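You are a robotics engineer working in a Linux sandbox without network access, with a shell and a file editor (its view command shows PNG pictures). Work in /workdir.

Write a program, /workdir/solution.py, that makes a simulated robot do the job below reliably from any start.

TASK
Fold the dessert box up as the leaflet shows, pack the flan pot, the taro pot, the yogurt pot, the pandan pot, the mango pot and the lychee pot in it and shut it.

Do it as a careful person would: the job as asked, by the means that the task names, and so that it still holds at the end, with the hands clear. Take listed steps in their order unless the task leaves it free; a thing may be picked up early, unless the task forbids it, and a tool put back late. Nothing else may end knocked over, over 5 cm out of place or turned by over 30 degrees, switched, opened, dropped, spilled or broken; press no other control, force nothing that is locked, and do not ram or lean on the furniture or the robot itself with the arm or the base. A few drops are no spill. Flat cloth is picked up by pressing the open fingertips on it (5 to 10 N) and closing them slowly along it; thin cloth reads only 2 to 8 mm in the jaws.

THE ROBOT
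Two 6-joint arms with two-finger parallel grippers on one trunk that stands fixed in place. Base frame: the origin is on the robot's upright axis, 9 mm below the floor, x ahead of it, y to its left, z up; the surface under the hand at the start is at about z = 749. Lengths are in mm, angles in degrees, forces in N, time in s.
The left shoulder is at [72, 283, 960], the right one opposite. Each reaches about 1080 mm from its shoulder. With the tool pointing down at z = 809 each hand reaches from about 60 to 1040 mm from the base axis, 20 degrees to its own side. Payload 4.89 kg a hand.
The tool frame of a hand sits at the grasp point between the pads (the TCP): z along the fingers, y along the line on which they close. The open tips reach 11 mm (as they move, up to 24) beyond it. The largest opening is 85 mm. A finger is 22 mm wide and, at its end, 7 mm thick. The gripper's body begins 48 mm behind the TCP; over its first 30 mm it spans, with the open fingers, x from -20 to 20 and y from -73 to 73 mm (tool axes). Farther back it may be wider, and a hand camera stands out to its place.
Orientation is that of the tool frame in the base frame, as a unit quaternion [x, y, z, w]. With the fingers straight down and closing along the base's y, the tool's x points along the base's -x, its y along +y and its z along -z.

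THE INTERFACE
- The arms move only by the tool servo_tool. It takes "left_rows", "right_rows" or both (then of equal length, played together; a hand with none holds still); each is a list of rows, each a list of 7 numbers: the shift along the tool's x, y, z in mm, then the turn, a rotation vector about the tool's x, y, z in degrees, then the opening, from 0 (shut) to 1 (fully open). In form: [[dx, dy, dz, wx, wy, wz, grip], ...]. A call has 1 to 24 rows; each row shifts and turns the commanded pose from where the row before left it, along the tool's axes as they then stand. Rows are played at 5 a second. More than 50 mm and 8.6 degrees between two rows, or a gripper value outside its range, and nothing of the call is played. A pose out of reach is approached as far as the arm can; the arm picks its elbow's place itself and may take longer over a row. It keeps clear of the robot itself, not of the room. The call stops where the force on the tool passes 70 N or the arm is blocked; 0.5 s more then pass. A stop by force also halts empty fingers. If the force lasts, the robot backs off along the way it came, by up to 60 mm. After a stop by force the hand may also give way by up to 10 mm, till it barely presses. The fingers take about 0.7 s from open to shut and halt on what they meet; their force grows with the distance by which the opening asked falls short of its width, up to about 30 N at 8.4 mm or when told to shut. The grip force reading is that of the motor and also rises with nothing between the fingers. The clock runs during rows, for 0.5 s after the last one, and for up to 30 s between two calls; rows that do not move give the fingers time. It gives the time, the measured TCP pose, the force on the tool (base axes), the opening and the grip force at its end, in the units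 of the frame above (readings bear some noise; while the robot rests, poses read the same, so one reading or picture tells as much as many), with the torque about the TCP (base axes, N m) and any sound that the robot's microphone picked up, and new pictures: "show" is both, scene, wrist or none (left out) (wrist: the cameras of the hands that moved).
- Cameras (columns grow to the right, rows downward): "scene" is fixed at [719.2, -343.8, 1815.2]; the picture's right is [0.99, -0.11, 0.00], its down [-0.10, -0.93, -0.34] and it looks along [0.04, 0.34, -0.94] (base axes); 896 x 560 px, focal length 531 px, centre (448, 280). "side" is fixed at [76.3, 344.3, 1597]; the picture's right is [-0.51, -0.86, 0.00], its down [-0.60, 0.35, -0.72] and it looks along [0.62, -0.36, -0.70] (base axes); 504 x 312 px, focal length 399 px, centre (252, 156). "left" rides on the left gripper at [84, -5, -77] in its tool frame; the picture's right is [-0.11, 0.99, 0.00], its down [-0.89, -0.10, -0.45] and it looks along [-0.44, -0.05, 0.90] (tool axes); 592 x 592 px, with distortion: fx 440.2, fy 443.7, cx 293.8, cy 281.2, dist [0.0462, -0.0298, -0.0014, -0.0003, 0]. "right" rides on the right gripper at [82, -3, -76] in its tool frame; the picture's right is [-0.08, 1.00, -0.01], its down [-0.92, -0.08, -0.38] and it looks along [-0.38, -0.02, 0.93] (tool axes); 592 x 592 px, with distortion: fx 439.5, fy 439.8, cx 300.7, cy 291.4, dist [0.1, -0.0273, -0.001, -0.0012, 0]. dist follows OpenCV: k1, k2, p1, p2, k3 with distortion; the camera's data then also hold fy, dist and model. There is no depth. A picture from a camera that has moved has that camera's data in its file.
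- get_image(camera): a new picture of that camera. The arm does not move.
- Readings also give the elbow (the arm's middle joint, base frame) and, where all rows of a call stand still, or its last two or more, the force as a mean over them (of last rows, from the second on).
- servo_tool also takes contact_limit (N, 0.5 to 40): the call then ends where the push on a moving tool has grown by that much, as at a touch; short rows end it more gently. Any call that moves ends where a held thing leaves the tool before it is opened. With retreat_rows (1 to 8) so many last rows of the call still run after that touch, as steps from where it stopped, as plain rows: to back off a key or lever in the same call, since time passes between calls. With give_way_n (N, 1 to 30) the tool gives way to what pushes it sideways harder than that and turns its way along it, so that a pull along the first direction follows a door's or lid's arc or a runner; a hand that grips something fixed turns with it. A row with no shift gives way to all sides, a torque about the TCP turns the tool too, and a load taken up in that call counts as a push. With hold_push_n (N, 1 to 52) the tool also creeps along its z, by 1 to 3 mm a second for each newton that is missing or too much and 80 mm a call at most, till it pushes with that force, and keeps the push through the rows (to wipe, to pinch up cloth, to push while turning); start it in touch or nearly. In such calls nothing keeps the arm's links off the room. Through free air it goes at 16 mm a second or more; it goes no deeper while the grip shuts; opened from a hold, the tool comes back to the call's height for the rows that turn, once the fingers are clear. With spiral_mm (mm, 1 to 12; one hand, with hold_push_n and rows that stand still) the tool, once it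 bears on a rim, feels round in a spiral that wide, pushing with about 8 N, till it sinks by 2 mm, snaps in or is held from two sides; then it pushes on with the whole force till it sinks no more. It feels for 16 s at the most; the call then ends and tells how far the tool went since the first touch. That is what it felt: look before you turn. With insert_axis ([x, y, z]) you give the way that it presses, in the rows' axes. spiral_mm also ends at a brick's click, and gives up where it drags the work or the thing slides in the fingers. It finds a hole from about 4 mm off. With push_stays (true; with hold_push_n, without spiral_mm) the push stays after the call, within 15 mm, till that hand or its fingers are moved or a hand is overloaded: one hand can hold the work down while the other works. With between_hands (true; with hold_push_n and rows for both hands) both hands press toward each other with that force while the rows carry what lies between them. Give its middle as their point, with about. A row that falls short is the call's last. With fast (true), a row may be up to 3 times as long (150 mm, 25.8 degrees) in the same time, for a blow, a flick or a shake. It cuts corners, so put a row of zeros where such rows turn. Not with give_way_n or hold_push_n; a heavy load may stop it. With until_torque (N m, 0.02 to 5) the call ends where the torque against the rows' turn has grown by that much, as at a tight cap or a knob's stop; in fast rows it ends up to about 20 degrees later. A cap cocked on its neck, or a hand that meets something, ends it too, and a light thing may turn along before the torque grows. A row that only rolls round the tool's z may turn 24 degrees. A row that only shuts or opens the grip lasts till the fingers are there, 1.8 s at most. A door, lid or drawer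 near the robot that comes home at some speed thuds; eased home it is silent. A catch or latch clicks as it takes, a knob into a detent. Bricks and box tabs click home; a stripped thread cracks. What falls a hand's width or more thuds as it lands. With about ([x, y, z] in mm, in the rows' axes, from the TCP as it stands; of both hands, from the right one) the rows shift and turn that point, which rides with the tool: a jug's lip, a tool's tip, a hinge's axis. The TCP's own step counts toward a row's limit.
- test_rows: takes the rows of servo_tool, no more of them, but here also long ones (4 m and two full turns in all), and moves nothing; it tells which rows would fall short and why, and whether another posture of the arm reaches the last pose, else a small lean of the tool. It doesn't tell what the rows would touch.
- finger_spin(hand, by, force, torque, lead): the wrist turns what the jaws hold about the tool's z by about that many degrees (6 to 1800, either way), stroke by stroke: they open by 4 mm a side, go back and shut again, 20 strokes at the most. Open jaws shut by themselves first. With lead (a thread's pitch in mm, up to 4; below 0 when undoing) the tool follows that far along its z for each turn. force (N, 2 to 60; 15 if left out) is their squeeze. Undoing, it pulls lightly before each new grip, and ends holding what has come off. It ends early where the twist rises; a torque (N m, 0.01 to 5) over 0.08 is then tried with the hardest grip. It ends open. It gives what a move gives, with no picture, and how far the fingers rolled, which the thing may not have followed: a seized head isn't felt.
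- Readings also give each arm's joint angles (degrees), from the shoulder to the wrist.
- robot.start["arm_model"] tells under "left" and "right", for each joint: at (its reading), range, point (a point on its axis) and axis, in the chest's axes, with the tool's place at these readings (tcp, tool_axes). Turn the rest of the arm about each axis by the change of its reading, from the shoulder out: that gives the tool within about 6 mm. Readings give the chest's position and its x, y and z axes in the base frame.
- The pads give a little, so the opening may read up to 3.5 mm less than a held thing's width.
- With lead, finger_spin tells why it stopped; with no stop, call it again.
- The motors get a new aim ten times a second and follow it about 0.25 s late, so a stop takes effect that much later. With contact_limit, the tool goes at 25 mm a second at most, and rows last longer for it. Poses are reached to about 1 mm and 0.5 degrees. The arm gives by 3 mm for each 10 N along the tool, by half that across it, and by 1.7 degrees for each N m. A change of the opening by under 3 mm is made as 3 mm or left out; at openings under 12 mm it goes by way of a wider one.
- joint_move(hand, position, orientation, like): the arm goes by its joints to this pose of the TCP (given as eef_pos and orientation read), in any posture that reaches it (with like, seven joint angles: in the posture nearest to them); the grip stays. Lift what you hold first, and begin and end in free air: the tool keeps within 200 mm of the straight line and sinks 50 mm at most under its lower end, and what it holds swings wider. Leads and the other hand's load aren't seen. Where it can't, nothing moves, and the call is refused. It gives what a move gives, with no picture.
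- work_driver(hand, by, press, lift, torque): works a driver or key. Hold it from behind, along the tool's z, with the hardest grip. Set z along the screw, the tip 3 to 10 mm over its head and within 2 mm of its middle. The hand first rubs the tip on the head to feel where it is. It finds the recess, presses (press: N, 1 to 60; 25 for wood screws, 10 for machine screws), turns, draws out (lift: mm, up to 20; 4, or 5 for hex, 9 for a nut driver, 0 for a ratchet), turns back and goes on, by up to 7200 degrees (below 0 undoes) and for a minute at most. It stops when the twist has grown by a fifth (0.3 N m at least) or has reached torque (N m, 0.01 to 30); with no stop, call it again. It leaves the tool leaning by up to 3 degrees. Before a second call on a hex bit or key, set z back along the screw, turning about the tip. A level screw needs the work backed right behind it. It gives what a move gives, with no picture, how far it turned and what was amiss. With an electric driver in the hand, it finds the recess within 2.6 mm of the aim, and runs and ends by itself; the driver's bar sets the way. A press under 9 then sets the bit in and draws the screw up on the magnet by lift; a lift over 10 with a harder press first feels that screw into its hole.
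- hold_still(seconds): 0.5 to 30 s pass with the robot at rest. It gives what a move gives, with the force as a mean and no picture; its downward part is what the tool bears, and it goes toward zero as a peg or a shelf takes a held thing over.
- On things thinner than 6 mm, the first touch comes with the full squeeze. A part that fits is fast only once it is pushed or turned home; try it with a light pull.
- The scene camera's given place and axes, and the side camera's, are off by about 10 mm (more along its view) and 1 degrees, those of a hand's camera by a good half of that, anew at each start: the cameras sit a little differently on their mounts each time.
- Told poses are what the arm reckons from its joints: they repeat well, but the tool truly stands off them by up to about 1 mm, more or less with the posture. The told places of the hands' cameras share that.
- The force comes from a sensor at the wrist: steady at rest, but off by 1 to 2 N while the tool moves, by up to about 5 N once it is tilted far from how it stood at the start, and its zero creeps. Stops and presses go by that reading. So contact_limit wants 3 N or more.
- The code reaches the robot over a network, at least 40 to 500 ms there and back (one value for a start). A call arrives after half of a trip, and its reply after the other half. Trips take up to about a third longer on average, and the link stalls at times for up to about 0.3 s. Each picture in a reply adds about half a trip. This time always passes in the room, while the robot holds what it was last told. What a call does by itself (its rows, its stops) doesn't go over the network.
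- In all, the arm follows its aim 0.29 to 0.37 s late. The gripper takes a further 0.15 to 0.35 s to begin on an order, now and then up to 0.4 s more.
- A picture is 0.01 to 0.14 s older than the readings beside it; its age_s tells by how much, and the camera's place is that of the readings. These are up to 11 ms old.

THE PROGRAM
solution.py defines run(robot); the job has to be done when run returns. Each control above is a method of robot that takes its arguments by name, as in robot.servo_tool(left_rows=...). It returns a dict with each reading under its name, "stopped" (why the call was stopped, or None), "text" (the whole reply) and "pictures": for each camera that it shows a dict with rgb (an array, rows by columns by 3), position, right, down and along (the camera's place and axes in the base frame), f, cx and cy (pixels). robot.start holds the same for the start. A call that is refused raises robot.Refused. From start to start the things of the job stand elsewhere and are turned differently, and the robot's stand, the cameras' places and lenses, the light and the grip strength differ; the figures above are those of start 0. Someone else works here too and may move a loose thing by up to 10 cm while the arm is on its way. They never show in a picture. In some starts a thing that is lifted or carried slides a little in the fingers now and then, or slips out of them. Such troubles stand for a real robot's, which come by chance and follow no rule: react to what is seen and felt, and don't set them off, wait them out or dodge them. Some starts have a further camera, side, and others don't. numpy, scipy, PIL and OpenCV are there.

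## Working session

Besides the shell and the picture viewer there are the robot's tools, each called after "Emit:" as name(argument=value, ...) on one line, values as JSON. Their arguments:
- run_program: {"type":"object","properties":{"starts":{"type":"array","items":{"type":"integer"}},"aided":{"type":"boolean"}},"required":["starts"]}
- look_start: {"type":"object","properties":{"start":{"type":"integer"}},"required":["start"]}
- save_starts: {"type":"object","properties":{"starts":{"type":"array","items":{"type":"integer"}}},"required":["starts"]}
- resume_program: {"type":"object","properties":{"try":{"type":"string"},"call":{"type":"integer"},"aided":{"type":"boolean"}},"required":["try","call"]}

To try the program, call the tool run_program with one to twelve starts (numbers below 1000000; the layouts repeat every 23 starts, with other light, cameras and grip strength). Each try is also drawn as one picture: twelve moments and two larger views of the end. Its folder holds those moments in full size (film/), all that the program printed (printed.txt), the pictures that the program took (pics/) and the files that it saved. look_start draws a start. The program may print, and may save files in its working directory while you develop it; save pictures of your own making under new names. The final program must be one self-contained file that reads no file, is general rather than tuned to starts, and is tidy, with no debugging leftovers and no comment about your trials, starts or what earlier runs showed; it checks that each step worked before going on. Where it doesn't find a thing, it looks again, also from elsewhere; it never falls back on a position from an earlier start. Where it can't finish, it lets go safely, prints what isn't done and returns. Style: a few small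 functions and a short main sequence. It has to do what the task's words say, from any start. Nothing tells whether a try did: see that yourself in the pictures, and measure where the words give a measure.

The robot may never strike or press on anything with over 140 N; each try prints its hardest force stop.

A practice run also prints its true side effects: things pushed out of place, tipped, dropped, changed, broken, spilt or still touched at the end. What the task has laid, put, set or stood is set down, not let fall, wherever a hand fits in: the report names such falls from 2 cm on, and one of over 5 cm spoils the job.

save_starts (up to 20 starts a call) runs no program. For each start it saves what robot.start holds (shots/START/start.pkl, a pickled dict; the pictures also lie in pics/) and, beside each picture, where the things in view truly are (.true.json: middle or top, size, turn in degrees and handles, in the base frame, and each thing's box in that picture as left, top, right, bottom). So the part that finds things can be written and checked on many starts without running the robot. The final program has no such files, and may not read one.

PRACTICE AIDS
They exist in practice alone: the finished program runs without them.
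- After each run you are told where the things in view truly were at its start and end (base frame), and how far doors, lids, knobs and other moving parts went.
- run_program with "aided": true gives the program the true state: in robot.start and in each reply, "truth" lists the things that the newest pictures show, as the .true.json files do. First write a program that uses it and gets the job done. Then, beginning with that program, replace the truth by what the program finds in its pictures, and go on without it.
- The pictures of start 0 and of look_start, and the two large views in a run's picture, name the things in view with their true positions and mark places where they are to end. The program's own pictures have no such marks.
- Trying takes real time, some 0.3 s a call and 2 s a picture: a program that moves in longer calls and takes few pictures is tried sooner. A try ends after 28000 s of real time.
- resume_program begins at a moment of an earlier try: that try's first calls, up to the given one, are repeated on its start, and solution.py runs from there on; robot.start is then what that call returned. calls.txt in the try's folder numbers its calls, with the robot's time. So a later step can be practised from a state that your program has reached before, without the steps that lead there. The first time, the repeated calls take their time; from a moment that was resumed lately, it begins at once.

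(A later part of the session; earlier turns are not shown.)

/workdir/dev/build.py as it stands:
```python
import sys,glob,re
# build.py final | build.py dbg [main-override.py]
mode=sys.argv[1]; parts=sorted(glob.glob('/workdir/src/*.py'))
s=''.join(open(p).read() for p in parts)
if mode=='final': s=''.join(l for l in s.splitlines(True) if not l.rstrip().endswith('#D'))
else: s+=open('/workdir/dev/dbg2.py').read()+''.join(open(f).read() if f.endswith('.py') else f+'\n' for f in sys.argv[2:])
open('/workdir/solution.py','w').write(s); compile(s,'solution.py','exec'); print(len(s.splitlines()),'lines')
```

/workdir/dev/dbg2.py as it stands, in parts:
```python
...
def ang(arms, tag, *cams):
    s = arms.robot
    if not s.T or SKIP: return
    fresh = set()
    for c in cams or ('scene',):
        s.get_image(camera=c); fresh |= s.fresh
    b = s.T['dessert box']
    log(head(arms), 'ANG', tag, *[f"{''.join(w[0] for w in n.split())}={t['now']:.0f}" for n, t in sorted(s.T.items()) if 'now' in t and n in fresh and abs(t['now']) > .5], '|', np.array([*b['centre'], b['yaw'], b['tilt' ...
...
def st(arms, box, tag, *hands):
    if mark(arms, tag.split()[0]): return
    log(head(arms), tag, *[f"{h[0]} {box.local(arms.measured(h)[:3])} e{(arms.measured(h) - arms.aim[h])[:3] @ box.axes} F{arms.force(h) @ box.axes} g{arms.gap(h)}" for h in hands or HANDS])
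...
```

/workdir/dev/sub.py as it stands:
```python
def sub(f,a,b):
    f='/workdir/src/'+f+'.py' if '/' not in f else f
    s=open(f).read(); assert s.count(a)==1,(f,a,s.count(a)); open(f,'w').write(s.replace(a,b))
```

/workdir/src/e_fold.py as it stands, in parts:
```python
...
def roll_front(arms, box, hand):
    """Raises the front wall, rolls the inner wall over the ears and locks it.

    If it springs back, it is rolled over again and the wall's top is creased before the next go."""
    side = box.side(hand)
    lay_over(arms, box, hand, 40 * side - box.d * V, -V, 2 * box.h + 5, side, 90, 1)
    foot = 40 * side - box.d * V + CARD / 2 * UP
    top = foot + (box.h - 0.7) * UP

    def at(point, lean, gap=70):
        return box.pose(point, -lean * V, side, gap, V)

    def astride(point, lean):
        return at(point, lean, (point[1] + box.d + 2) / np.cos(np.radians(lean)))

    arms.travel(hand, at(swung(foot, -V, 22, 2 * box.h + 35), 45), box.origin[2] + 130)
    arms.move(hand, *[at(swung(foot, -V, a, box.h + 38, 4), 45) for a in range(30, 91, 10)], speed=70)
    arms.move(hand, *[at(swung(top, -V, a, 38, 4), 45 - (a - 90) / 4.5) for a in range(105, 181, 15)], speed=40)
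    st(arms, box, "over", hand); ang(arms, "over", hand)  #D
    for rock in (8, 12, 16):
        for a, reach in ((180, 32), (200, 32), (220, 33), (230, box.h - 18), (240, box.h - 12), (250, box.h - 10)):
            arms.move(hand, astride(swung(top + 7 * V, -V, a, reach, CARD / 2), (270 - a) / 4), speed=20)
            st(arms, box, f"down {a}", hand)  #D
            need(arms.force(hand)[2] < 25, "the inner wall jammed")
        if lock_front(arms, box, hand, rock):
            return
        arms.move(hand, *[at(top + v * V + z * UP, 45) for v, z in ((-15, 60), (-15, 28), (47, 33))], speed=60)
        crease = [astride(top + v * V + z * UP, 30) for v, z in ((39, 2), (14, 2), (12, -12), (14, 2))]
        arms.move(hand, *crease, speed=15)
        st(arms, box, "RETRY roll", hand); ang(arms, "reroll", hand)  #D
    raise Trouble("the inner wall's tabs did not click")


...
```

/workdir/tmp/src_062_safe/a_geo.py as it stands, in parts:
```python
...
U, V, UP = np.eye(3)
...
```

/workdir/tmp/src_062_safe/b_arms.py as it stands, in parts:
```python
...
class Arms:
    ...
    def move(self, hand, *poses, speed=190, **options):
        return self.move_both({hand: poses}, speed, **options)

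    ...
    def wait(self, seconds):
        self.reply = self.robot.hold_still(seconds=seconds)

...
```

```bash
cd /workdir && python3 - <<'E'
exec(open('dev/sub.py').read())
sub('e_fold', '''    """Raises the front wall, rolls the inner wall over the ears and locks it.

    If it springs back, it is rolled over again and the wall's top is creased before the next go."""
''', '''    """Raises the front wall, creases its top onto the ears, then rolls the inner wall down until it locks."""
''')
sub('e_fold', '''        crease = [astride(top + v * V + z * UP, 30) for v, z in ((39, 2), (14, 2), (12, -12), (14, 2))]
        arms.move(hand, *crease, speed=15)
''', '')
sub('e_fold', '''    for rock in (8, 12, 16):
''', '''    arms.move(hand, *[astride(top + v * V + z * UP, 30) for v, z in ((39, 2), (14, 2), (12, -12))], speed=20)
    st(arms, box, "crease", hand); ang(arms, "crease", hand)  #D
    arms.wait(2)
    arms.move(hand, astride(top + 14 * V + 2 * UP, 30), speed=20)
    for rock in (8, 12, 16):
''')
E
python3 dev/build.py dbg "fold_lid=halt"; cat dev/sum.py
```

```text
1283 lines
import sys,glob,re,os
# sum.py [run] : compact summary of a run's logs
n=sys.argv[1] if len(sys.argv)>1 else sorted(os.listdir('/workdir/runs'))[-1][:3]
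for d in sorted(glob.glob(f'/workdir/runs/{n}_*'),key=lambda d:int(d.split('start')[1])):
    L=open(d+'/log.txt').read().split('\n'); P=open(d+'/printed.txt').read().strip().split('\n')
    def g(pat): return ' '.join(m.group(1) for l in L for m in [re.search(pat,l)] if m)
    print('==',d[-12:].split('/')[-1],'| loc',g(r' locate .* (\d\.\d\d) \['),'| sweep',g(r' sweep (\d+)'),'| sq',g(r'squeeze .*g(\d\.\d|1\d\.\d)\b'),'|',g(r'ANG in (.*?) \|').replace('=',''),'|',g(r'ANG let go (.*?) \|').replace('=',''))
    for l in L:
        if re.search(r'SLIP|missed|RETRY|LYING|STRAY',l) or ('>>' in l and not re.search('left the tool|click|contact|touch',l)): print('  ',l[:170])
    if any('Not done' in p or 'Error' in p for p in P):
        for l in L[-7:]: print('     ',l[:210])
        print('\n'.join(P[-3:]))
```

Emit:
run_program(starts=[155,161,162,163,164,165,166,167,168,169,170,171], aided=true)

```text
start 155: the program ran to its end; ended at 421 s after 197 calls; force stops 0; side effects: flan box hangs over the edge; picture: runs/064_start155/film.png
truly, at the start (base frame, mm): dessert box middle [790.0, 76.0, 747.0], turned 161.0 degrees; flan pot middle [1067.0, 394.0, 756.0], turned 13.0 degrees; dessert box inside top [789.0, 74.0, 748.0], turned 161.0 degrees; taro pot middle [721.0, -320.0, 756.0], turned -130.0 degrees; yogurt pot middle [922.0, 417.0, 756.0], turned 25.0 degrees; pandan pot middle [750.0, 382.0, 756.0], turned -35.0 degrees; mango pot middle [840.0, -314.0, 756.0], turned 169.0 degrees; lychee pot middle [997.0, -287.0, 756.0], turned -131.0 degrees; dessert box right front ear middle [699.0, 213.0, 747.0], turned to -0.0 degrees (shut 90.0, open 0.0); dessert box inner wall middle [843.0, 228.0, 747.0], turned to -0.0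 degrees (shut 90.0, open 0.0); dessert box wall top middle [833.0, 199.0, 747.0], turned to -0.0 degrees (shut 90.0, open 0.0); dessert box front wall middle [823.0, 170.0, 747.0], turned to -0.0 degrees (shut 90.0, open 0.0); dessert box right side middle [666.0, 119.0, 747.0], turned to 0.0 degrees (shut 90.0, open 0.0); dessert box right lid wing middle [611.0, -71.0, 747.0], turned to 0.0 degrees (shut 90.0, open 0.0); dessert box lid flap middle [696.0, -192.0, 747.0], turned to 0.0 degrees (shut 90.0, open 0.0); dessert box lid middle [726.0, -107.0, 747.0], turned to -0.0 degrees (shut 90.0, open 0.0)
truly, at the end (base frame, mm): dessert box middle [665.0, 17.0, 747.0], turned -86.0 degrees; flan pot middle [877.0, 340.0, 756.0], turned 10.0 degrees; dessert box inside top [667.0, 17.0, 748.0], turned -86.0 degrees; taro pot middle [721.0, -320.0, 756.0], turned -130.0 degrees; yogurt pot middle [884.0, 427.0, 756.0], turned 26.0 degrees; pandan pot middle [750.0, 382.0, 756.0], turned -35.0 degrees; mango pot middle [840.0, -314.0, 756.0], turned 169.0 degrees; lychee pot middle [883.0, -395.0, 756.0], turned -138.0 degrees; dessert box wall top middle [597.0, 13.0, 802.0], turned to 88.2 degrees (shut 90.0, open 0.0); dessert box left front ear middle [592.0, 85.0, 774.0], turned to 89.6 degrees (shut 90.0, open 0.0); dessert box inner wall middle [600.0, 13.0, 775.0], turned to 91.0 degrees (shut 90.0, open 0.0); dessert box front wall middle [593.0, 12.0, 774.0], turned to 89.5 degrees (shut 90.0, open 0.0); dessert box left side middle [659.0, 120.0, 774.0], turned to 90.3 degrees (shut 90.0, open 0.0); dessert box right front ear middle [601.0, -59.0, 774.0], turned to 89.6 degrees (shut 90.0, open 0.0); dessert box left back ear middle [727.0, 95.0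, 774.0], turned to 94.0 degrees (shut 90.0, open 0.0); dessert box right side middle [672.0, -86.0, 774.0], turned to 90.3 degrees (shut 90.0, open 0.0)
truly, parts that move: dessert box right front ear turns from 90 (shut) to 0 (open) degrees: -0 at the start, -72.3 to 172 on the way, 89.6 at the end; dessert box inner wall turns from 90 (shut) to 0 (open) degrees: -0 at the start, -0 to 103.8 on the way, 91 at the end; dessert box wall top turns from 90 (shut) to 0 (open) degrees: -0 at the start, -0 to 98.2 on the way, 88.2 at the end; dessert box front wall turns from 90 (shut) to 0 (open) degrees: -0 at the start, -0.1 to 91.2 on the way, 89.5 at the end; dessert box right side turns from 90 (shut) to 0 (open) degrees: 0 at the start, 0 to 159 on the way, 90.3 at the end; dessert box right lid wing turns from 90 (shut) to 0 (open) degrees: 0 at the start, 0 to 0 on the way, 0 at the end; dessert box lid flap turns from 90 (shut) to 0 (open) degrees: 0 at the start, 0 to 0 on the way, 0 at the end; dessert box lid turns from 90 (shut) to 0 (open) degrees: -0 at the start, -0 to -0 on the way, 0 at the end

start 161: the program ran to its end; ended at 410 s after 198 calls; force stops 0; side effects: flan box hangs over the edge; picture: runs/064_start161/film.png
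truly, at the start (base frame, mm): dessert box middle [788.0, 55.0, 751.0], turned -161.0 degrees; flan pot middle [696.0, -315.0, 761.0], turned 78.0 degrees; dessert box inside top [789.0, 54.0, 752.0], turned -161.0 degrees; taro pot middle [584.0, 251.0, 761.0], turned 36.0 degrees; yogurt pot middle [782.0, 470.0, 761.0], turned -134.0 degrees; pandan pot middle [647.0, 366.0, 761.0], turned -178.0 degrees; mango pot middle [830.0, -280.0, 761.0], turned 77.0 degrees; lychee pot middle [931.0, -279.0, 761.0], turned 177.0 degrees; dessert box inner wall middle [738.0, 205.0, 751.0], turned to -0.0 degrees (shut 90.0, open 0.0); dessert box wall top middle [747.0, 178.0, 751.0], turned to -0.0 degrees (shut 90.0, open 0.0); dessert box right front ear middle [630.0, 111.0, 751.0], turned to -0.0 degrees (shut 90.0, open 0.0); dessert box front wall middle [756.0, 150.0, 751.0], turned to -0.0 degrees (shut 90.0, open 0.0); dessert box right back ear middle [695.0, -81.0, 751.0], turned to 0.0 degrees (shut 90.0, open 0.0); dessert box right side middle [663.0, 13.0, 751.0], turned to 0.0 degrees (shut 90.0, open 0.0); dessert box right lid wing middle [737.0, -171.0, 751.0], turned to 0.0 degrees (shut 90.0, open 0.0); dessert box left front ear middle [881.0, 195.0, 751.0], turned to -0.0 degrees (shut 90.0, open 0.0)
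truly, at the end (base frame, mm): dessert box middle [626.0, -10.0, 751.0], turned -80.0 degrees; flan pot middle [696.0, -315.0, 761.0], turned 78.0 degrees; dessert box inside top [627.0, -10.0, 752.0], turned -80.0 degrees; taro pot middle [732.0, 331.0, 761.0], turned 46.0 degrees; yogurt pot middle [782.0, 470.0, 761.0], turned -134.0 degrees; pandan pot middle [647.0, 366.0, 761.0], turned -178.0 degrees; mango pot middle [796.0, -324.0, 761.0], turned 75.0 degrees; lychee pot middle [884.0, -357.0, 761.0], turned 172.0 degrees; dessert box wall top middle [555.0, -22.0, 803.0], turned to 89.6 degrees (shut 90.0, open 0.0); dessert box left front ear middle [543.0, 51.0, 776.0], turned to 89.6 degrees (shut 90.0, open 0.0); dessert box inner wall middle [559.0, -21.0, 777.0], turned to 89.6 degrees (shut 90.0, open 0.0); dessert box front wall middle [552.0, -23.0, 777.0], turned to 89.5 degrees (shut 90.0, open 0.0); dessert box left side middle [608.0, 94.0, 777.0], turned to 90.6 degrees (shut 90.0, open 0.0); dessert box right front ear middle [568.0, -95.0, 776.0], turned to 89.6 degrees (shut 90.0, open 0.0); dessert box left back ear middle [682.0, 78.0, 776.0], turned to 91.0 degrees (shut 90.0, open 0.0); dessert box right side middle [643.0, -115.0, 777.0], turned to 90.6 degrees (shut 90.0, open 0.0)
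truly, parts that move: dessert box inner wall turns from 90 (shut) to 0 (open) degrees: -0 at the start, -0 to 109.2 on the way, 89.6 at the end; dessert box wall top turns from 90 (shut) to 0 (open) degrees: -0 at the start, -0 to 98.3 on the way, 89.6 at the end; dessert box right front ear turns from 90 (shut) to 0 (open) degrees: -0 at the start, -76.6 to 172 on the way, 89.6 at the end; dessert box front wall turns from 90 (shut) to 0 (open) degrees: -0 at the start, -0.5 to 90.8 on the way, 89.5 at the end; dessert box right back ear turns from 90 (shut) to 0 (open) degrees: 0 at the start, -76.7 to 172 on the way, 92.6 at the end; dessert box right side turns from 90 (shut) to 0 (open) degrees: 0 at the start, 0 to 160.3 on the way, 90.6 at the end; dessert box right lid wing turns from 90 (shut) to 0 (open) degrees: 0 at the start, 0 to 0 on the way, 0 at the end; dessert box left front ear turns from 90 (shut) to 0 (open) degrees: -0 at the start, -78 to 172 on the way, 89.6 at the end

start 162: the program ran to its end; ended at 434 s after 183 calls; force stops 0; side effects: flan box hangs over the edge; picture: runs/064_start162/film.png
truly, at the start (base frame, mm): dessert box middle [782.0, 123.0, 739.0], turned -173.0 degrees; flan pot middle [639.0, 277.0, 749.0], turned -100.0 degrees; dessert box inside top [782.0, 121.0, 741.0], turned -173.0 degrees; taro pot middle [1025.0, -379.0, 749.0], turned -112.0 degrees; yogurt pot middle [721.0, -250.0, 749.0], turned 166.0 degrees; pandan pot middle [694.0, 408.0, 749.0], turned 22.0 degrees; mango pot middle [825.0, -269.0, 749.0], turned -137.0 degrees; lychee pot middle [841.0, 520.0, 749.0], turned -162.0 degrees; dessert box right front ear middle [641.0, 207.0, 739.0], turned to -0.0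 degrees (shut 90.0, open 0.0); dessert box right lid wing middle [689.0, -91.0, 739.0], turned to 0.0 degrees (shut 90.0, open 0.0); dessert box inner wall middle [762.0, 285.0, 739.0], turned to -0.0 degrees (shut 90.0, open 0.0); dessert box wall top middle [766.0, 254.0, 739.0], turned to -0.0 degrees (shut 90.0, open 0.0); dessert box front wall middle [770.0, 224.0, 739.0], turned to -0.0 degrees (shut 90.0, open 0.0); dessert box right side middle [653.0, 107.0, 739.0], turned to 0.0 degrees (shut 90.0, open 0.0); dessert box lid flap middle [817.0, -164.0, 739.0], turned to 0.0 degrees (shut 90.0, open 0.0); dessert box right back ear middle [666.0, 8.0, 739.0], turned to 0.0 degrees (shut 90.0, open 0.0)
truly, at the end (base frame, mm): dessert box middle [648.0, 64.0, 739.0], turned -82.0 degrees; flan pot middle [781.0, 396.0, 749.0], turned -88.0 degrees; dessert box inside top [649.0, 64.0, 741.0], turned -82.0 degrees; taro pot middle [884.0, -380.0, 749.0], turned -112.0 degrees; yogurt pot middle [721.0, -250.0, 749.0], turned 166.0 degrees; pandan pot middle [694.0, 408.0, 749.0], turned 22.0 degrees; mango pot middle [825.0, -269.0, 749.0], turned -137.0 degrees; lychee pot middle [841.0, 520.0, 749.0], turned -162.0 degrees; dessert box wall top middle [578.0, 54.0, 795.0], turned to 91.1 degrees (shut 90.0, open 0.0); dessert box left front ear middle [568.0, 124.0, 767.0], turned to 89.6 degrees (shut 90.0, open 0.0); dessert box inner wall middle [582.0, 55.0, 767.0], turned to 88.1 degrees (shut 90.0, open 0.0); dessert box front wall middle [575.0, 54.0, 767.0], turned to 89.5 degrees (shut 90.0, open 0.0); dessert box left side middle [634.0, 164.0, 767.0], turned to 90.9 degrees (shut 90.0, open 0.0); dessert box right front ear middle [588.0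, -16.0, 767.0], turned to 89.6 degrees (shut 90.0, open 0.0); dessert box left back ear middle [706.0, 145.0, 767.0], turned to 93.8 degrees (shut 90.0, open 0.0); dessert box right side middle [662.0, -37.0, 767.0], turned to 90.8 degrees (shut 90.0, open 0.0)
truly, parts that move: dessert box right front ear turns from 90 (shut) to 0 (open) degrees: -0 at the start, -71.7 to 172 on the way, 89.6 at the end; dessert box right lid wing turns from 90 (shut) to 0 (open) degrees: 0 at the start, 0 to 0 on the way, 0 at the end; dessert box inner wall turns from 90 (shut) to 0 (open) degrees: -0 at the start, -0 to 104.8 on the way, 88.1 at the end; dessert box wall top turns from 90 (shut) to 0 (open) degrees: -0 at the start, -0 to 98.6 on the way, 91.1 at the end; dessert box front wall turns from 90 (shut) to 0 (open) degrees: -0 at the start, -0.2 to 90.7 on the way, 89.5 at the end; dessert box right side turns from 90 (shut) to 0 (open) degrees: 0 at the start, 0 to 158.9 on the way, 90.8 at the end; dessert box lid flap turns from 90 (shut) to 0 (open) degrees: 0 at the start, 0 to 0 on the way, 0 at the end; dessert box right back ear turns from 90 (shut) to 0 (open) degrees: 0 at the start, -71.5 to 172 on the way, 92.2 at the end

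start 163: the program ran to its end; ended at 520 s after 224 calls; force stops 0; side effects: flan box hangs over the edge; picture: runs/064_start163/film.png
truly, at the start (base frame, mm): dessert box middle [802.0, 145.0, 735.0], turned 179.0 degrees; flan pot middle [1027.0, -151.0, 745.0], turned 78.0 degrees; dessert box inside top [802.0, 143.0, 736.0], turned 179.0 degrees; taro pot middle [597.0, 230.0, 745.0], turned 138.0 degrees; yogurt pot middle [773.0, -315.0, 745.0], turned 5.0 degrees; pandan pot middle [817.0, 434.0, 745.0], turned 109.0 degrees; mango pot middle [635.0, 329.0, 745.0], turned 144.0 degrees; lychee pot middle [979.0, -259.0, 745.0], turned 134.0 degrees; dessert box right front ear middle [668.0, 255.0, 735.0], turned to -0.0 degrees (shut 90.0, open 0.0); dessert box right side middle [667.0, 146.0, 735.0], turned to 0.0 degrees (shut 90.0, open 0.0); dessert box right back ear middle [666.0, 40.0, 735.0], turned to 0.0 degrees (shut 90.0, open 0.0); dessert box right lid wing middle [676.0, -70.0, 735.0], turned to 0.0 degrees (shut 90.0, open 0.0); dessert box front wall middle [803.0, 254.0, 735.0], turned to -0.0 degrees (shut 90.0, open 0.0); dessert box wall top middle [803.0, 286.0, 735.0], turned to -0.0 degrees (shut 90.0, open 0.0); dessert box inner wall middle [804.0, 318.0, 735.0], turned to -0.0 degrees (shut 90.0, open 0.0); dessert box lid flap middle [799.0, -167.0, 735.0], turned to 0.0 degrees (shut 90.0, open 0.0)
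truly, at the end (base frame, mm): dessert box middle [616.0, 49.0, 735.0], turned -76.0 degrees; flan pot middle [868.0, -260.0, 745.0], turned 75.0 degrees; dessert box inside top [618.0, 50.0, 736.0], turned -76.0 degrees; taro pot middle [573.0, 388.0, 745.0], turned 154.0 degrees; yogurt pot middle [773.0, -315.0, 745.0], turned 5.0 degrees; pandan pot middle [817.0, 434.0, 745.0], turned 109.0 degrees; mango pot middle [661.0, 404.0, 745.0], turned 152.0 degrees; lychee pot middle [884.0, -347.0, 745.0], turned 128.0 degrees; dessert box wall top middle [542.0, 30.0, 793.0], turned to 88.7 degrees (shut 90.0, open 0.0); dessert box left front ear middle [523.0, 102.0, 763.0], turned to 89.6 degrees (shut 90.0, open 0.0); dessert box inner wall middle [545.0, 31.0, 764.0], turned to 90.6 degrees (shut 90.0, open 0.0); dessert box front wall middle [538.0, 30.0, 764.0], turned to 89.5 degrees (shut 90.0, open 0.0); dessert box left side middle [590.0, 152.0, 764.0], turned to 90.2 degrees (shut 90.0, open 0.0); dessert box right front ear middle [560.0, -41.0, 764.0], turned to 89.6 degrees (shut 90.0, open 0.0); dessert box left back ear middle [671.0, 142.0, 764.0], turned to 91.4 degrees (shut 90.0, open 0.0); dessert box right side middle [642.0, -53.0, 764.0], turned to 90.2 degrees (shut 90.0, open 0.0)
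truly, parts that move: dessert box right front ear turns from 90 (shut) to 0 (open) degrees: -0 at the start, -71.3 to 172 on the way, 89.6 at the end; dessert box right side turns from 90 (shut) to 0 (open) degrees: 0 at the start, 0 to 158.8 on the way, 90.2 at the end; dessert box right back ear turns from 90 (shut) to 0 (open) degrees: 0 at the start, -71 to 172 on the way, 93 at the end; dessert box right lid wing turns from 90 (shut) to 0 (open) degrees: 0 at the start, 0 to 0 on the way, 0 at the end; dessert box front wall turns from 90 (shut) to 0 (open) degrees: -0 at the start, -0.1 to 90.7 on the way, 89.5 at the end; dessert box wall top turns from 90 (shut) to 0 (open) degrees: -0 at the start, -0 to 98 on the way, 88.7 at the end; dessert box inner wall turns from 90 (shut) to 0 (open) degrees: -0 at the start, -0 to 101.4 on the way, 90.6 at the end; dessert box lid flap turns from 90 (shut) to 0 (open) degrees: 0 at the start, 0 to 0 on the way, 0 at the end

start 164: the program ran to its end; ended at 534 s after 244 calls; force stops 0; side effects: flan box hangs over the edge; picture: runs/064_start164/film.png
truly, at the start (base frame, mm): dessert box middle [770.0, -167.0, 732.0], turned 149.0 degrees; flan pot middle [987.0, 59.0, 743.0], turned -45.0 degrees; dessert box inside top [769.0, -168.0, 734.0], turned 149.0 degrees; taro pot middle [612.0, -479.0, 743.0], turned 172.0 degrees; yogurt pot middle [722.0, -590.0, 743.0], turned -42.0 degrees; pandan pot middle [1018.0, -624.0, 743.0], turned 13.0 degrees; mango pot middle [793.0, 104.0, 743.0], turned 131.0 degrees; lychee pot middle [817.0, 231.0, 743.0], turned -162.0 degrees; dessert box right front ear middle [721.0, -14.0, 732.0], turned to -0.0 degrees (shut 90.0, open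 0.0); dessert box right side middle [667.0, -105.0, 732.0], turned to 0.0 degrees (shut 90.0, open 0.0); dessert box right lid wing middle [569.0, -291.0, 732.0], turned to 0.0 degrees (shut 90.0, open 0.0); dessert box lid flap middle [614.0, -427.0, 732.0], turned to 0.0 degrees (shut 90.0, open 0.0); dessert box lid middle [664.0, -344.0, 732.0], turned to -0.0 degrees (shut 90.0, open 0.0); dessert box right back ear middle [613.0, -196.0, 732.0], turned to 0.0 degrees (shut 90.0, open 0.0); dessert box wall top middle [839.0, -51.0, 732.0], turned to -0.0 degrees (shut 90.0, open 0.0); dessert box front wall middle [824.0, -76.0, 732.0], turned to -0.0 degrees (shut 90.0, open 0.0)
truly, at the end (base frame, mm): dessert box middle [679.0, -33.0, 732.0], turned -100.0 degrees; flan pot middle [784.0, 315.0, 743.0], turned -31.0 degrees; dessert box inside top [681.0, -34.0, 734.0], turned -100.0 degrees; taro pot middle [628.0, -539.0, 743.0], turned 166.0 degrees; yogurt pot middle [722.0, -590.0, 743.0], turned -42.0 degrees; pandan pot middle [866.0, -596.0, 743.0], turned 9.0 degrees; mango pot middle [867.0, 300.0, 743.0], turned 131.0 degrees; lychee pot middle [837.0, 382.0, 743.0], turned -151.0 degrees; dessert box wall top middle [603.0, -20.0, 783.0], turned to 88.0 degrees (shut 90.0, open 0.0); dessert box left front ear middle [614.0, 44.0, 757.0], turned to 89.6 degrees (shut 90.0, open 0.0); dessert box inner wall middle [607.0, -21.0, 758.0], turned to 91.2 degrees (shut 90.0, open 0.0); dessert box front wall middle [600.0, -19.0, 758.0], turned to 89.4 degrees (shut 90.0, open 0.0); dessert box left side middle [695.0, 59.0, 758.0], turned to 90.9 degrees (shut 90.0, open 0.0); dessert box right front ear middle [592.0, -84.0, 757.0], turned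 to 89.6 degrees (shut 90.0, open 0.0); dessert box right side middle [663.0, -126.0, 758.0], turned to 91.5 degrees (shut 90.0, open 0.0); dessert box left back ear middle [765.0, 18.0, 757.0], turned to 94.0 degrees (shut 90.0, open 0.0)
truly, parts that move: dessert box right front ear turns from 90 (shut) to 0 (open) degrees: -0 at the start, -74.7 to 172 on the way, 89.6 at the end; dessert box right side turns from 90 (shut) to 0 (open) degrees: 0 at the start, 0 to 159.7 on the way, 91.5 at the end; dessert box right lid wing turns from 90 (shut) to 0 (open) degrees: 0 at the start, 0 to 0 on the way, 0 at the end; dessert box lid flap turns from 90 (shut) to 0 (open) degrees: 0 at the start, 0 to 0 on the way, 0 at the end; dessert box lid turns from 90 (shut) to 0 (open) degrees: -0 at the start, -0 to -0 on the way, -0 at the end; dessert box right back ear turns from 90 (shut) to 0 (open) degrees: 0 at the start, -74.5 to 172 on the way, 96.4 at the end; dessert box wall top turns from 90 (shut) to 0 (open) degrees: -0 at the start, -0 to 98.4 on the way, 88 at the end; dessert box front wall turns from 90 (shut) to 0 (open) degrees: -0 at the start, -0.2 to 90.8 on the way, 89.4 at the end

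start 165: the program ran to its end; ended at 543 s after 225 calls; force stops 0; side effects: flan box hangs over the edge; picture: runs/064_start165/film.png
truly, at the start (base frame, mm): dessert box middle [808.0, 219.0, 738.0], turned 176.0 degrees; flan pot middle [979.0, -1.0, 749.0], turned -74.0 degrees; dessert box inside top [808.0, 218.0, 740.0], turned 176.0 degrees; taro pot middle [907.0, -181.0, 749.0], turned -3.0 degrees; yogurt pot middle [706.0, -175.0, 749.0], turned -139.0 degrees; pandan pot middle [795.0, 634.0, 749.0], turned -113.0 degrees; mango pot middle [686.0, 625.0, 749.0], turned -157.0 degrees; lychee pot middle [871.0, 536.0, 749.0], turned 86.0 degrees; dessert box right front ear middle [689.0, 333.0, 738.0], turned to -0.0 degrees (shut 90.0, open 0.0); dessert box right side middle [680.0, 229.0, 738.0], turned to 0.0 degrees (shut 90.0, open 0.0); dessert box inner wall middle [821.0, 378.0, 738.0], turned to -0.0 degrees (shut 90.0, open 0.0); dessert box wall top middle [819.0, 350.0, 738.0], turned to -0.0 degrees (shut 90.0, open 0.0); dessert box front wall middle [816.0, 321.0, 738.0], turned to -0.0 degrees (shut 90.0, open 0.0)
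truly, at the end (base frame, mm): dessert box middle [627.0, 109.0, 738.0], turned -80.0 degrees; flan pot middle [869.0, -268.0, 749.0], turned -84.0 degrees; dessert box inside top [629.0, 109.0, 740.0], turned -80.0 degrees; taro pot middle [852.0, -180.0, 749.0], turned -2.0 degrees; yogurt pot middle [725.0, -212.0, 749.0], turned -143.0 degrees; pandan pot middle [795.0, 634.0, 749.0], turned -113.0 degrees; mango pot middle [686.0, 625.0, 749.0], turned -157.0 degrees; lychee pot middle [871.0, 536.0, 749.0], turned 86.0 degrees; dessert box wall top middle [554.0, 95.0, 789.0], turned to 90.6 degrees (shut 90.0, open 0.0); dessert box left front ear middle [542.0, 166.0, 763.0], turned to 89.6 degrees (shut 90.0, open 0.0); dessert box inner wall middle [558.0, 96.0, 764.0], turned to 88.6 degrees (shut 90.0, open 0.0); dessert box front wall middle [551.0, 95.0, 764.0], turned to 89.5 degrees (shut 90.0, open 0.0); dessert box left side middle [608.0, 209.0, 764.0], turned to 91.2 degrees (shut 90.0, open 0.0); dessert box right front ear middle [567.0, 25.0, 763.0], turned to 89.6 degrees (shut 90.0, open 0.0); dessert box left back ear middle [683.0, 194.0, 763.0], turned to 95.5 degrees (shut 90.0, open 0.0); dessert box right side middle [645.0, 8.0, 764.0], turned to 91.3 degrees (shut 90.0, open 0.0)
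truly, parts that move: dessert box right front ear turns from 90 (shut) to 0 (open) degrees: -0 at the start, -76.8 to 172 on the way, 89.6 at the end; dessert box right side turns from 90 (shut) to 0 (open) degrees: 0 at the start, 0 to 160.3 on the way, 91.3 at the end; dessert box inner wall turns from 90 (shut) to 0 (open) degrees: -0 at the start, -0 to 109.6 on the way, 88.6 at the end; dessert box wall top turns from 90 (shut) to 0 (open) degrees: -0 at the start, -0 to 98.8 on the way, 90.6 at the end; dessert box front wall turns from 90 (shut) to 0 (open) degrees: -0 at the start, -0.1 to 90.7 on the way, 89.5 at the end; dessert box left front ear turns from 90 (shut) to 0 (open) degrees: -0 at the start, -71.7 to 172 on the way, 89.6 at the end; dessert box left side turns from 90 (shut) to 0 (open) degrees: 0 at the start, 0 to 158.7 on the way, 91.2 at the end; dessert box back wall turns from 90 (shut) to 0 (open) degrees: -0 at the start, -0.1 to -0 on the way, 0 at the end

start 166: the program ran to its end; ended at 397 s after 187 calls; force stops 0; side effects: flan box hangs over the edge; picture: runs/064_start166/film.png
truly, at the start (base frame, mm): dessert box middle [745.0, 86.0, 749.0], turned -179.0 degrees; flan pot middle [864.0, 311.0, 759.0], turned 110.0 degrees; dessert box inside top [745.0, 84.0, 750.0], turned -179.0 degrees; taro pot middle [1004.0, -367.0, 759.0], turned 124.0 degrees; yogurt pot middle [767.0, 504.0, 759.0], turned -109.0 degrees; pandan pot middle [782.0, -376.0, 759.0], turned 27.0 degrees; mango pot middle [740.0, -295.0, 759.0], turned -49.0 degrees; lychee pot middle [705.0, 376.0, 759.0], turned 24.0 degrees; dessert box right front ear middle [616.0, 184.0, 749.0], turned to -0.0 degrees (shut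 90.0, open 0.0); dessert box inner wall middle [743.0, 252.0, 749.0], turned to -0.0 degrees (shut 90.0, open 0.0); dessert box wall top middle [743.0, 220.0, 749.0], turned to -0.0 degrees (shut 90.0, open 0.0); dessert box front wall middle [744.0, 188.0, 749.0], turned to -0.0 degrees (shut 90.0, open 0.0); dessert box right side middle [617.0, 85.0, 749.0], turned to -0.0 degrees (shut 90.0, open 0.0); dessert box lid flap middle [748.0, -205.0, 749.0], turned to 0.0 degrees (shut 90.0, open 0.0); dessert box right lid wing middle [631.0, -118.0, 749.0], turned to 0.0 degrees (shut 90.0, open 0.0); dessert box lid middle [747.0, -113.0, 749.0], turned to -0.0 degrees (shut 90.0, open 0.0)
truly, at the end (base frame, mm): dessert box middle [655.0, 18.0, 749.0], turned -81.0 degrees; flan pot middle [867.0, 332.0, 759.0], turned 112.0 degrees; dessert box inside top [656.0, 18.0, 750.0], turned -81.0 degrees; taro pot middle [885.0, -366.0, 759.0], turned 125.0 degrees; yogurt pot middle [767.0, 504.0, 759.0], turned -109.0 degrees; pandan pot middle [782.0, -376.0, 759.0], turned 27.0 degrees; mango pot middle [740.0, -295.0, 759.0], turned -49.0 degrees; lychee pot middle [705.0, 376.0, 759.0], turned 24.0 degrees; dessert box wall top middle [585.0, 7.0, 806.0], turned to 89.6 degrees (shut 90.0, open 0.0); dessert box left front ear middle [575.0, 75.0, 777.0], turned to 89.6 degrees (shut 90.0, open 0.0); dessert box inner wall middle [589.0, 8.0, 778.0], turned to 89.7 degrees (shut 90.0, open 0.0); dessert box front wall middle [582.0, 7.0, 778.0], turned to 89.5 degrees (shut 90.0, open 0.0); dessert box left side middle [640.0, 115.0, 778.0], turned to 90.1 degrees (shut 90.0, open 0.0); dessert box right front ear middle [596.0, -61.0, 777.0], turned to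 89.6 degrees (shut 90.0, open 0.0); dessert box left back ear middle [713.0, 96.0, 777.0], turned to 91.0 degrees (shut 90.0, open 0.0); dessert box right side middle [669.0, -80.0, 778.0], turned to 90.1 degrees (shut 90.0, open 0.0)
truly, parts that move: dessert box right front ear turns from 90 (shut) to 0 (open) degrees: -0 at the start, -71.7 to 172 on the way, 89.6 at the end; dessert box inner wall turns from 90 (shut) to 0 (open) degrees: -0 at the start, -0 to 103.5 on the way, 89.7 at the end; dessert box wall top turns from 90 (shut) to 0 (open) degrees: -0 at the start, -0 to 97.5 on the way, 89.6 at the end; dessert box front wall turns from 90 (shut) to 0 (open) degrees: -0 at the start, -0.2 to 91.4 on the way, 89.5 at the end; dessert box right side turns from 90 (shut) to 0 (open) degrees: -0 at the start, -0 to 159 on the way, 90.1 at the end; dessert box lid flap turns from 90 (shut) to 0 (open) degrees: 0 at the start, 0 to 0 on the way, 0 at the end; dessert box right lid wing turns from 90 (shut) to 0 (open) degrees: 0 at the start, 0 to 0 on the way, 0 at the end; dessert box lid turns from 90 (shut) to 0 (open) degrees: -0 at the start, -0 to -0 on the way, -0 at the end

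start 167: the program ran to its end; ended at 487 s after 197 calls; force stops 0; side effects: flan box hangs over the edge; picture: runs/064_start167/film.png
truly, at the start (base frame, mm): dessert box middle [746.0, -188.0, 745.0], turned 177.0 degrees; flan pot middle [769.0, 230.0, 757.0], turned 7.0 degrees; dessert box inside top [746.0, -190.0, 747.0], turned 177.0 degrees; taro pot middle [601.0, -584.0, 757.0], turned -51.0 degrees; yogurt pot middle [764.0, -659.0, 757.0], turned -78.0 degrees; pandan pot middle [664.0, -696.0, 757.0], turned 151.0 degrees; mango pot middle [966.0, -10.0, 757.0], turned -22.0 degrees; lychee pot middle [828.0, 85.0, 757.0], turned 46.0 degrees; dessert box right front ear middle [627.0, -76.0, 745.0], turned to -0.0 degrees (shut 90.0, open 0.0); dessert box right lid wing middle [621.0, -391.0, 745.0], turned to 0.0 degrees (shut 90.0, open 0.0); dessert box inner wall middle [755.0, -25.0, 745.0], turned to -0.0 degrees (shut 90.0, open 0.0); dessert box wall top middle [753.0, -54.0, 745.0], turned to -0.0 degrees (shut 90.0, open 0.0); dessert box right back ear middle [616.0, -287.0, 745.0], turned to 0.0 degrees (shut 90.0, open 0.0); dessert box front wall middle [752.0, -83.0, 745.0], turned to -0.0 degrees (shut 90.0, open 0.0); dessert box right side middle [621.0, -182.0, 745.0], turned to 0.0 degrees (shut 90.0, open 0.0); dessert box lid flap middle [730.0, -490.0, 745.0], turned to 0.0 degrees (shut 90.0, open 0.0)
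truly, at the end (base frame, mm): dessert box middle [667.0, -64.0, 745.0], turned -104.0 degrees; flan pot middle [769.0, 230.0, 757.0], turned 7.0 degrees; dessert box inside top [669.0, -64.0, 747.0], turned -104.0 degrees; taro pot middle [601.0, -584.0, 757.0], turned -51.0 degrees; yogurt pot middle [764.0, -659.0, 757.0], turned -78.0 degrees; pandan pot middle [664.0, -696.0, 757.0], turned 151.0 degrees; mango pot middle [862.0, 220.0, 757.0], turned -12.0 degrees; lychee pot middle [820.0, 301.0, 757.0], turned 46.0 degrees; dessert box wall top middle [593.0, -45.0, 797.0], turned to 87.7 degrees (shut 90.0, open 0.0); dessert box left front ear middle [610.0, 21.0, 771.0], turned to 89.6 degrees (shut 90.0, open 0.0); dessert box inner wall middle [597.0, -46.0, 772.0], turned to 91.5 degrees (shut 90.0, open 0.0); dessert box front wall middle [590.0, -45.0, 771.0], turned to 89.5 degrees (shut 90.0, open 0.0); dessert box left side middle [691.0, 32.0, 771.0], turned to 91.5 degrees (shut 90.0, open 0.0); dessert box left back ear middle [757.0, -15.0, 771.0], turned to 92.4 degrees (shut 90.0, open 0.0); dessert box right side middle [644.0, -160.0, 771.0], turned to 90.5 degrees (shut 90.0, open 0.0); dessert box right back ear middle [723.0, -150.0, 771.0], turned to 93.6 degrees (shut 90.0, open 0.0)
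truly, parts that move: dessert box right front ear turns from 90 (shut) to 0 (open) degrees: -0 at the start, -75.6 to 172 on the way, 89.6 at the end; dessert box right lid wing turns from 90 (shut) to 0 (open) degrees: 0 at the start, 0 to 0 on the way, 0 at the end; dessert box inner wall turns from 90 (shut) to 0 (open) degrees: -0 at the start, -0 to 104.2 on the way, 91.5 at the end; dessert box wall top turns from 90 (shut) to 0 (open) degrees: -0 at the start, -0 to 98.3 on the way, 87.7 at the end; dessert box right back ear turns from 90 (shut) to 0 (open) degrees: 0 at the start, -75.7 to 172 on the way, 93.6 at the end; dessert box front wall turns from 90 (shut) to 0 (open) degrees: -0 at the start, -1 to 90.6 on the way, 89.5 at the end; dessert box right side turns from 90 (shut) to 0 (open) degrees: 0 at the start, 0 to 160 on the way, 90.5 at the end; dessert box lid flap turns from 90 (shut) to 0 (open) degrees: 0 at the start, 0 to 0 on the way, 0 at the end

start 168: the program ran to its end; ended at 468 s after 208 calls; force stops 0; side effects: flan box hangs over the edge; picture: runs/064_start168/film.png
truly, at the start (base frame, mm): dessert box middle [762.0, 18.0, 735.0], turned 169.0 degrees; flan pot middle [697.0, -361.0, 745.0], turned -146.0 degrees; dessert box inside top [762.0, 16.0, 737.0], turned 169.0 degrees; taro pot middle [836.0, 301.0, 745.0], turned 54.0 degrees; yogurt pot middle [984.0, 250.0, 745.0], turned -53.0 degrees; pandan pot middle [939.0, -393.0, 745.0], turned 134.0 degrees; mango pot middle [666.0, 263.0, 745.0], turned -154.0 degrees; lychee pot middle [1020.0, -211.0, 745.0], turned -120.0 degrees; dessert box lid flap middle [703.0, -279.0, 735.0], turned to 0.0 degrees (shut 90.0, open 0.0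); dessert box right lid wing middle [603.0, -164.0, 735.0], turned to 0.0 degrees (shut 90.0, open 0.0); dessert box right front ear middle [655.0, 150.0, 735.0], turned to -0.0 degrees (shut 90.0, open 0.0); dessert box lid middle [721.0, -185.0, 735.0], turned to 0.0 degrees (shut 90.0, open 0.0); dessert box right side middle [633.0, 43.0, 735.0], turned to 0.0 degrees (shut 90.0, open 0.0); dessert box left lid wing middle [839.0, -212.0, 735.0], turned to 0.0 degrees (shut 90.0, open 0.0); dessert box right back ear middle [613.0, -60.0, 735.0], turned to 0.0 degrees (shut 90.0, open 0.0); dessert box back wall middle [741.0, -86.0, 735.0], turned to -0.0 degrees (shut 90.0, open 0.0)
truly, at the end (base frame, mm): dessert box middle [596.0, -30.0, 735.0], turned -90.0 degrees; flan pot middle [697.0, -361.0, 745.0], turned -146.0 degrees; dessert box inside top [598.0, -30.0, 737.0], turned -90.0 degrees; taro pot middle [836.0, 301.0, 745.0], turned 54.0 degrees; yogurt pot middle [885.0, 371.0, 745.0], turned -46.0 degrees; pandan pot middle [886.0, -394.0, 745.0], turned 134.0 degrees; mango pot middle [679.0, 290.0, 745.0], turned -156.0 degrees; lychee pot middle [796.0, -380.0, 745.0], turned -130.0 degrees; dessert box wall top middle [518.0, -30.0, 786.0], turned to 90.0 degrees (shut 90.0, open 0.0); dessert box left front ear middle [518.0, 44.0, 760.0], turned to 89.6 degrees (shut 90.0, open 0.0); dessert box inner wall middle [522.0, -30.0, 761.0], turned to 89.2 degrees (shut 90.0, open 0.0); dessert box front wall middle [515.0, -30.0, 761.0], turned to 89.4 degrees (shut 90.0, open 0.0); dessert box left side middle [595.0, 76.0, 761.0], turned to 90.8 degrees (shut 90.0, open 0.0); dessert box right front ear middle [519.0, -104.0, 760.0], turned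 to 89.6 degrees (shut 90.0, open 0.0); dessert box left back ear middle [671.0, 49.0, 760.0], turned to 93.7 degrees (shut 90.0, open 0.0); dessert box right side middle [597.0, -135.0, 761.0], turned to 90.4 degrees (shut 90.0, open 0.0)
truly, parts that move: dessert box lid flap turns from 90 (shut) to 0 (open) degrees: 0 at the start, 0 to 0 on the way, 0 at the end; dessert box right lid wing turns from 90 (shut) to 0 (open) degrees: 0 at the start, 0 to 0 on the way, 0 at the end; dessert box right front ear turns from 90 (shut) to 0 (open) degrees: -0 at the start, -77.1 to 172 on the way, 89.6 at the end; dessert box lid turns from 90 (shut) to 0 (open) degrees: 0 at the start, 0 to 0 on the way, -0 at the end; dessert box right side turns from 90 (shut) to 0 (open) degrees: 0 at the start, 0 to 160.3 on the way, 90.4 at the end; dessert box left lid wing turns from 90 (shut) to 0 (open) degrees: 0 at the start, 0 to 0.1 on the way, 0.1 at the end; dessert box right back ear turns from 90 (shut) to 0 (open) degrees: 0 at the start, -77.1 to 172 on the way, 94.4 at the end; dessert box back wall turns from 90 (shut) to 0 (open) degrees: -0 at the start, -0 to -0 on the way, 0 at the end

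start 169: the program ran to its end; ended at 388 s after 184 calls; force stops 0; side effects: flan box hangs over the edge; picture: runs/064_start169/film.png
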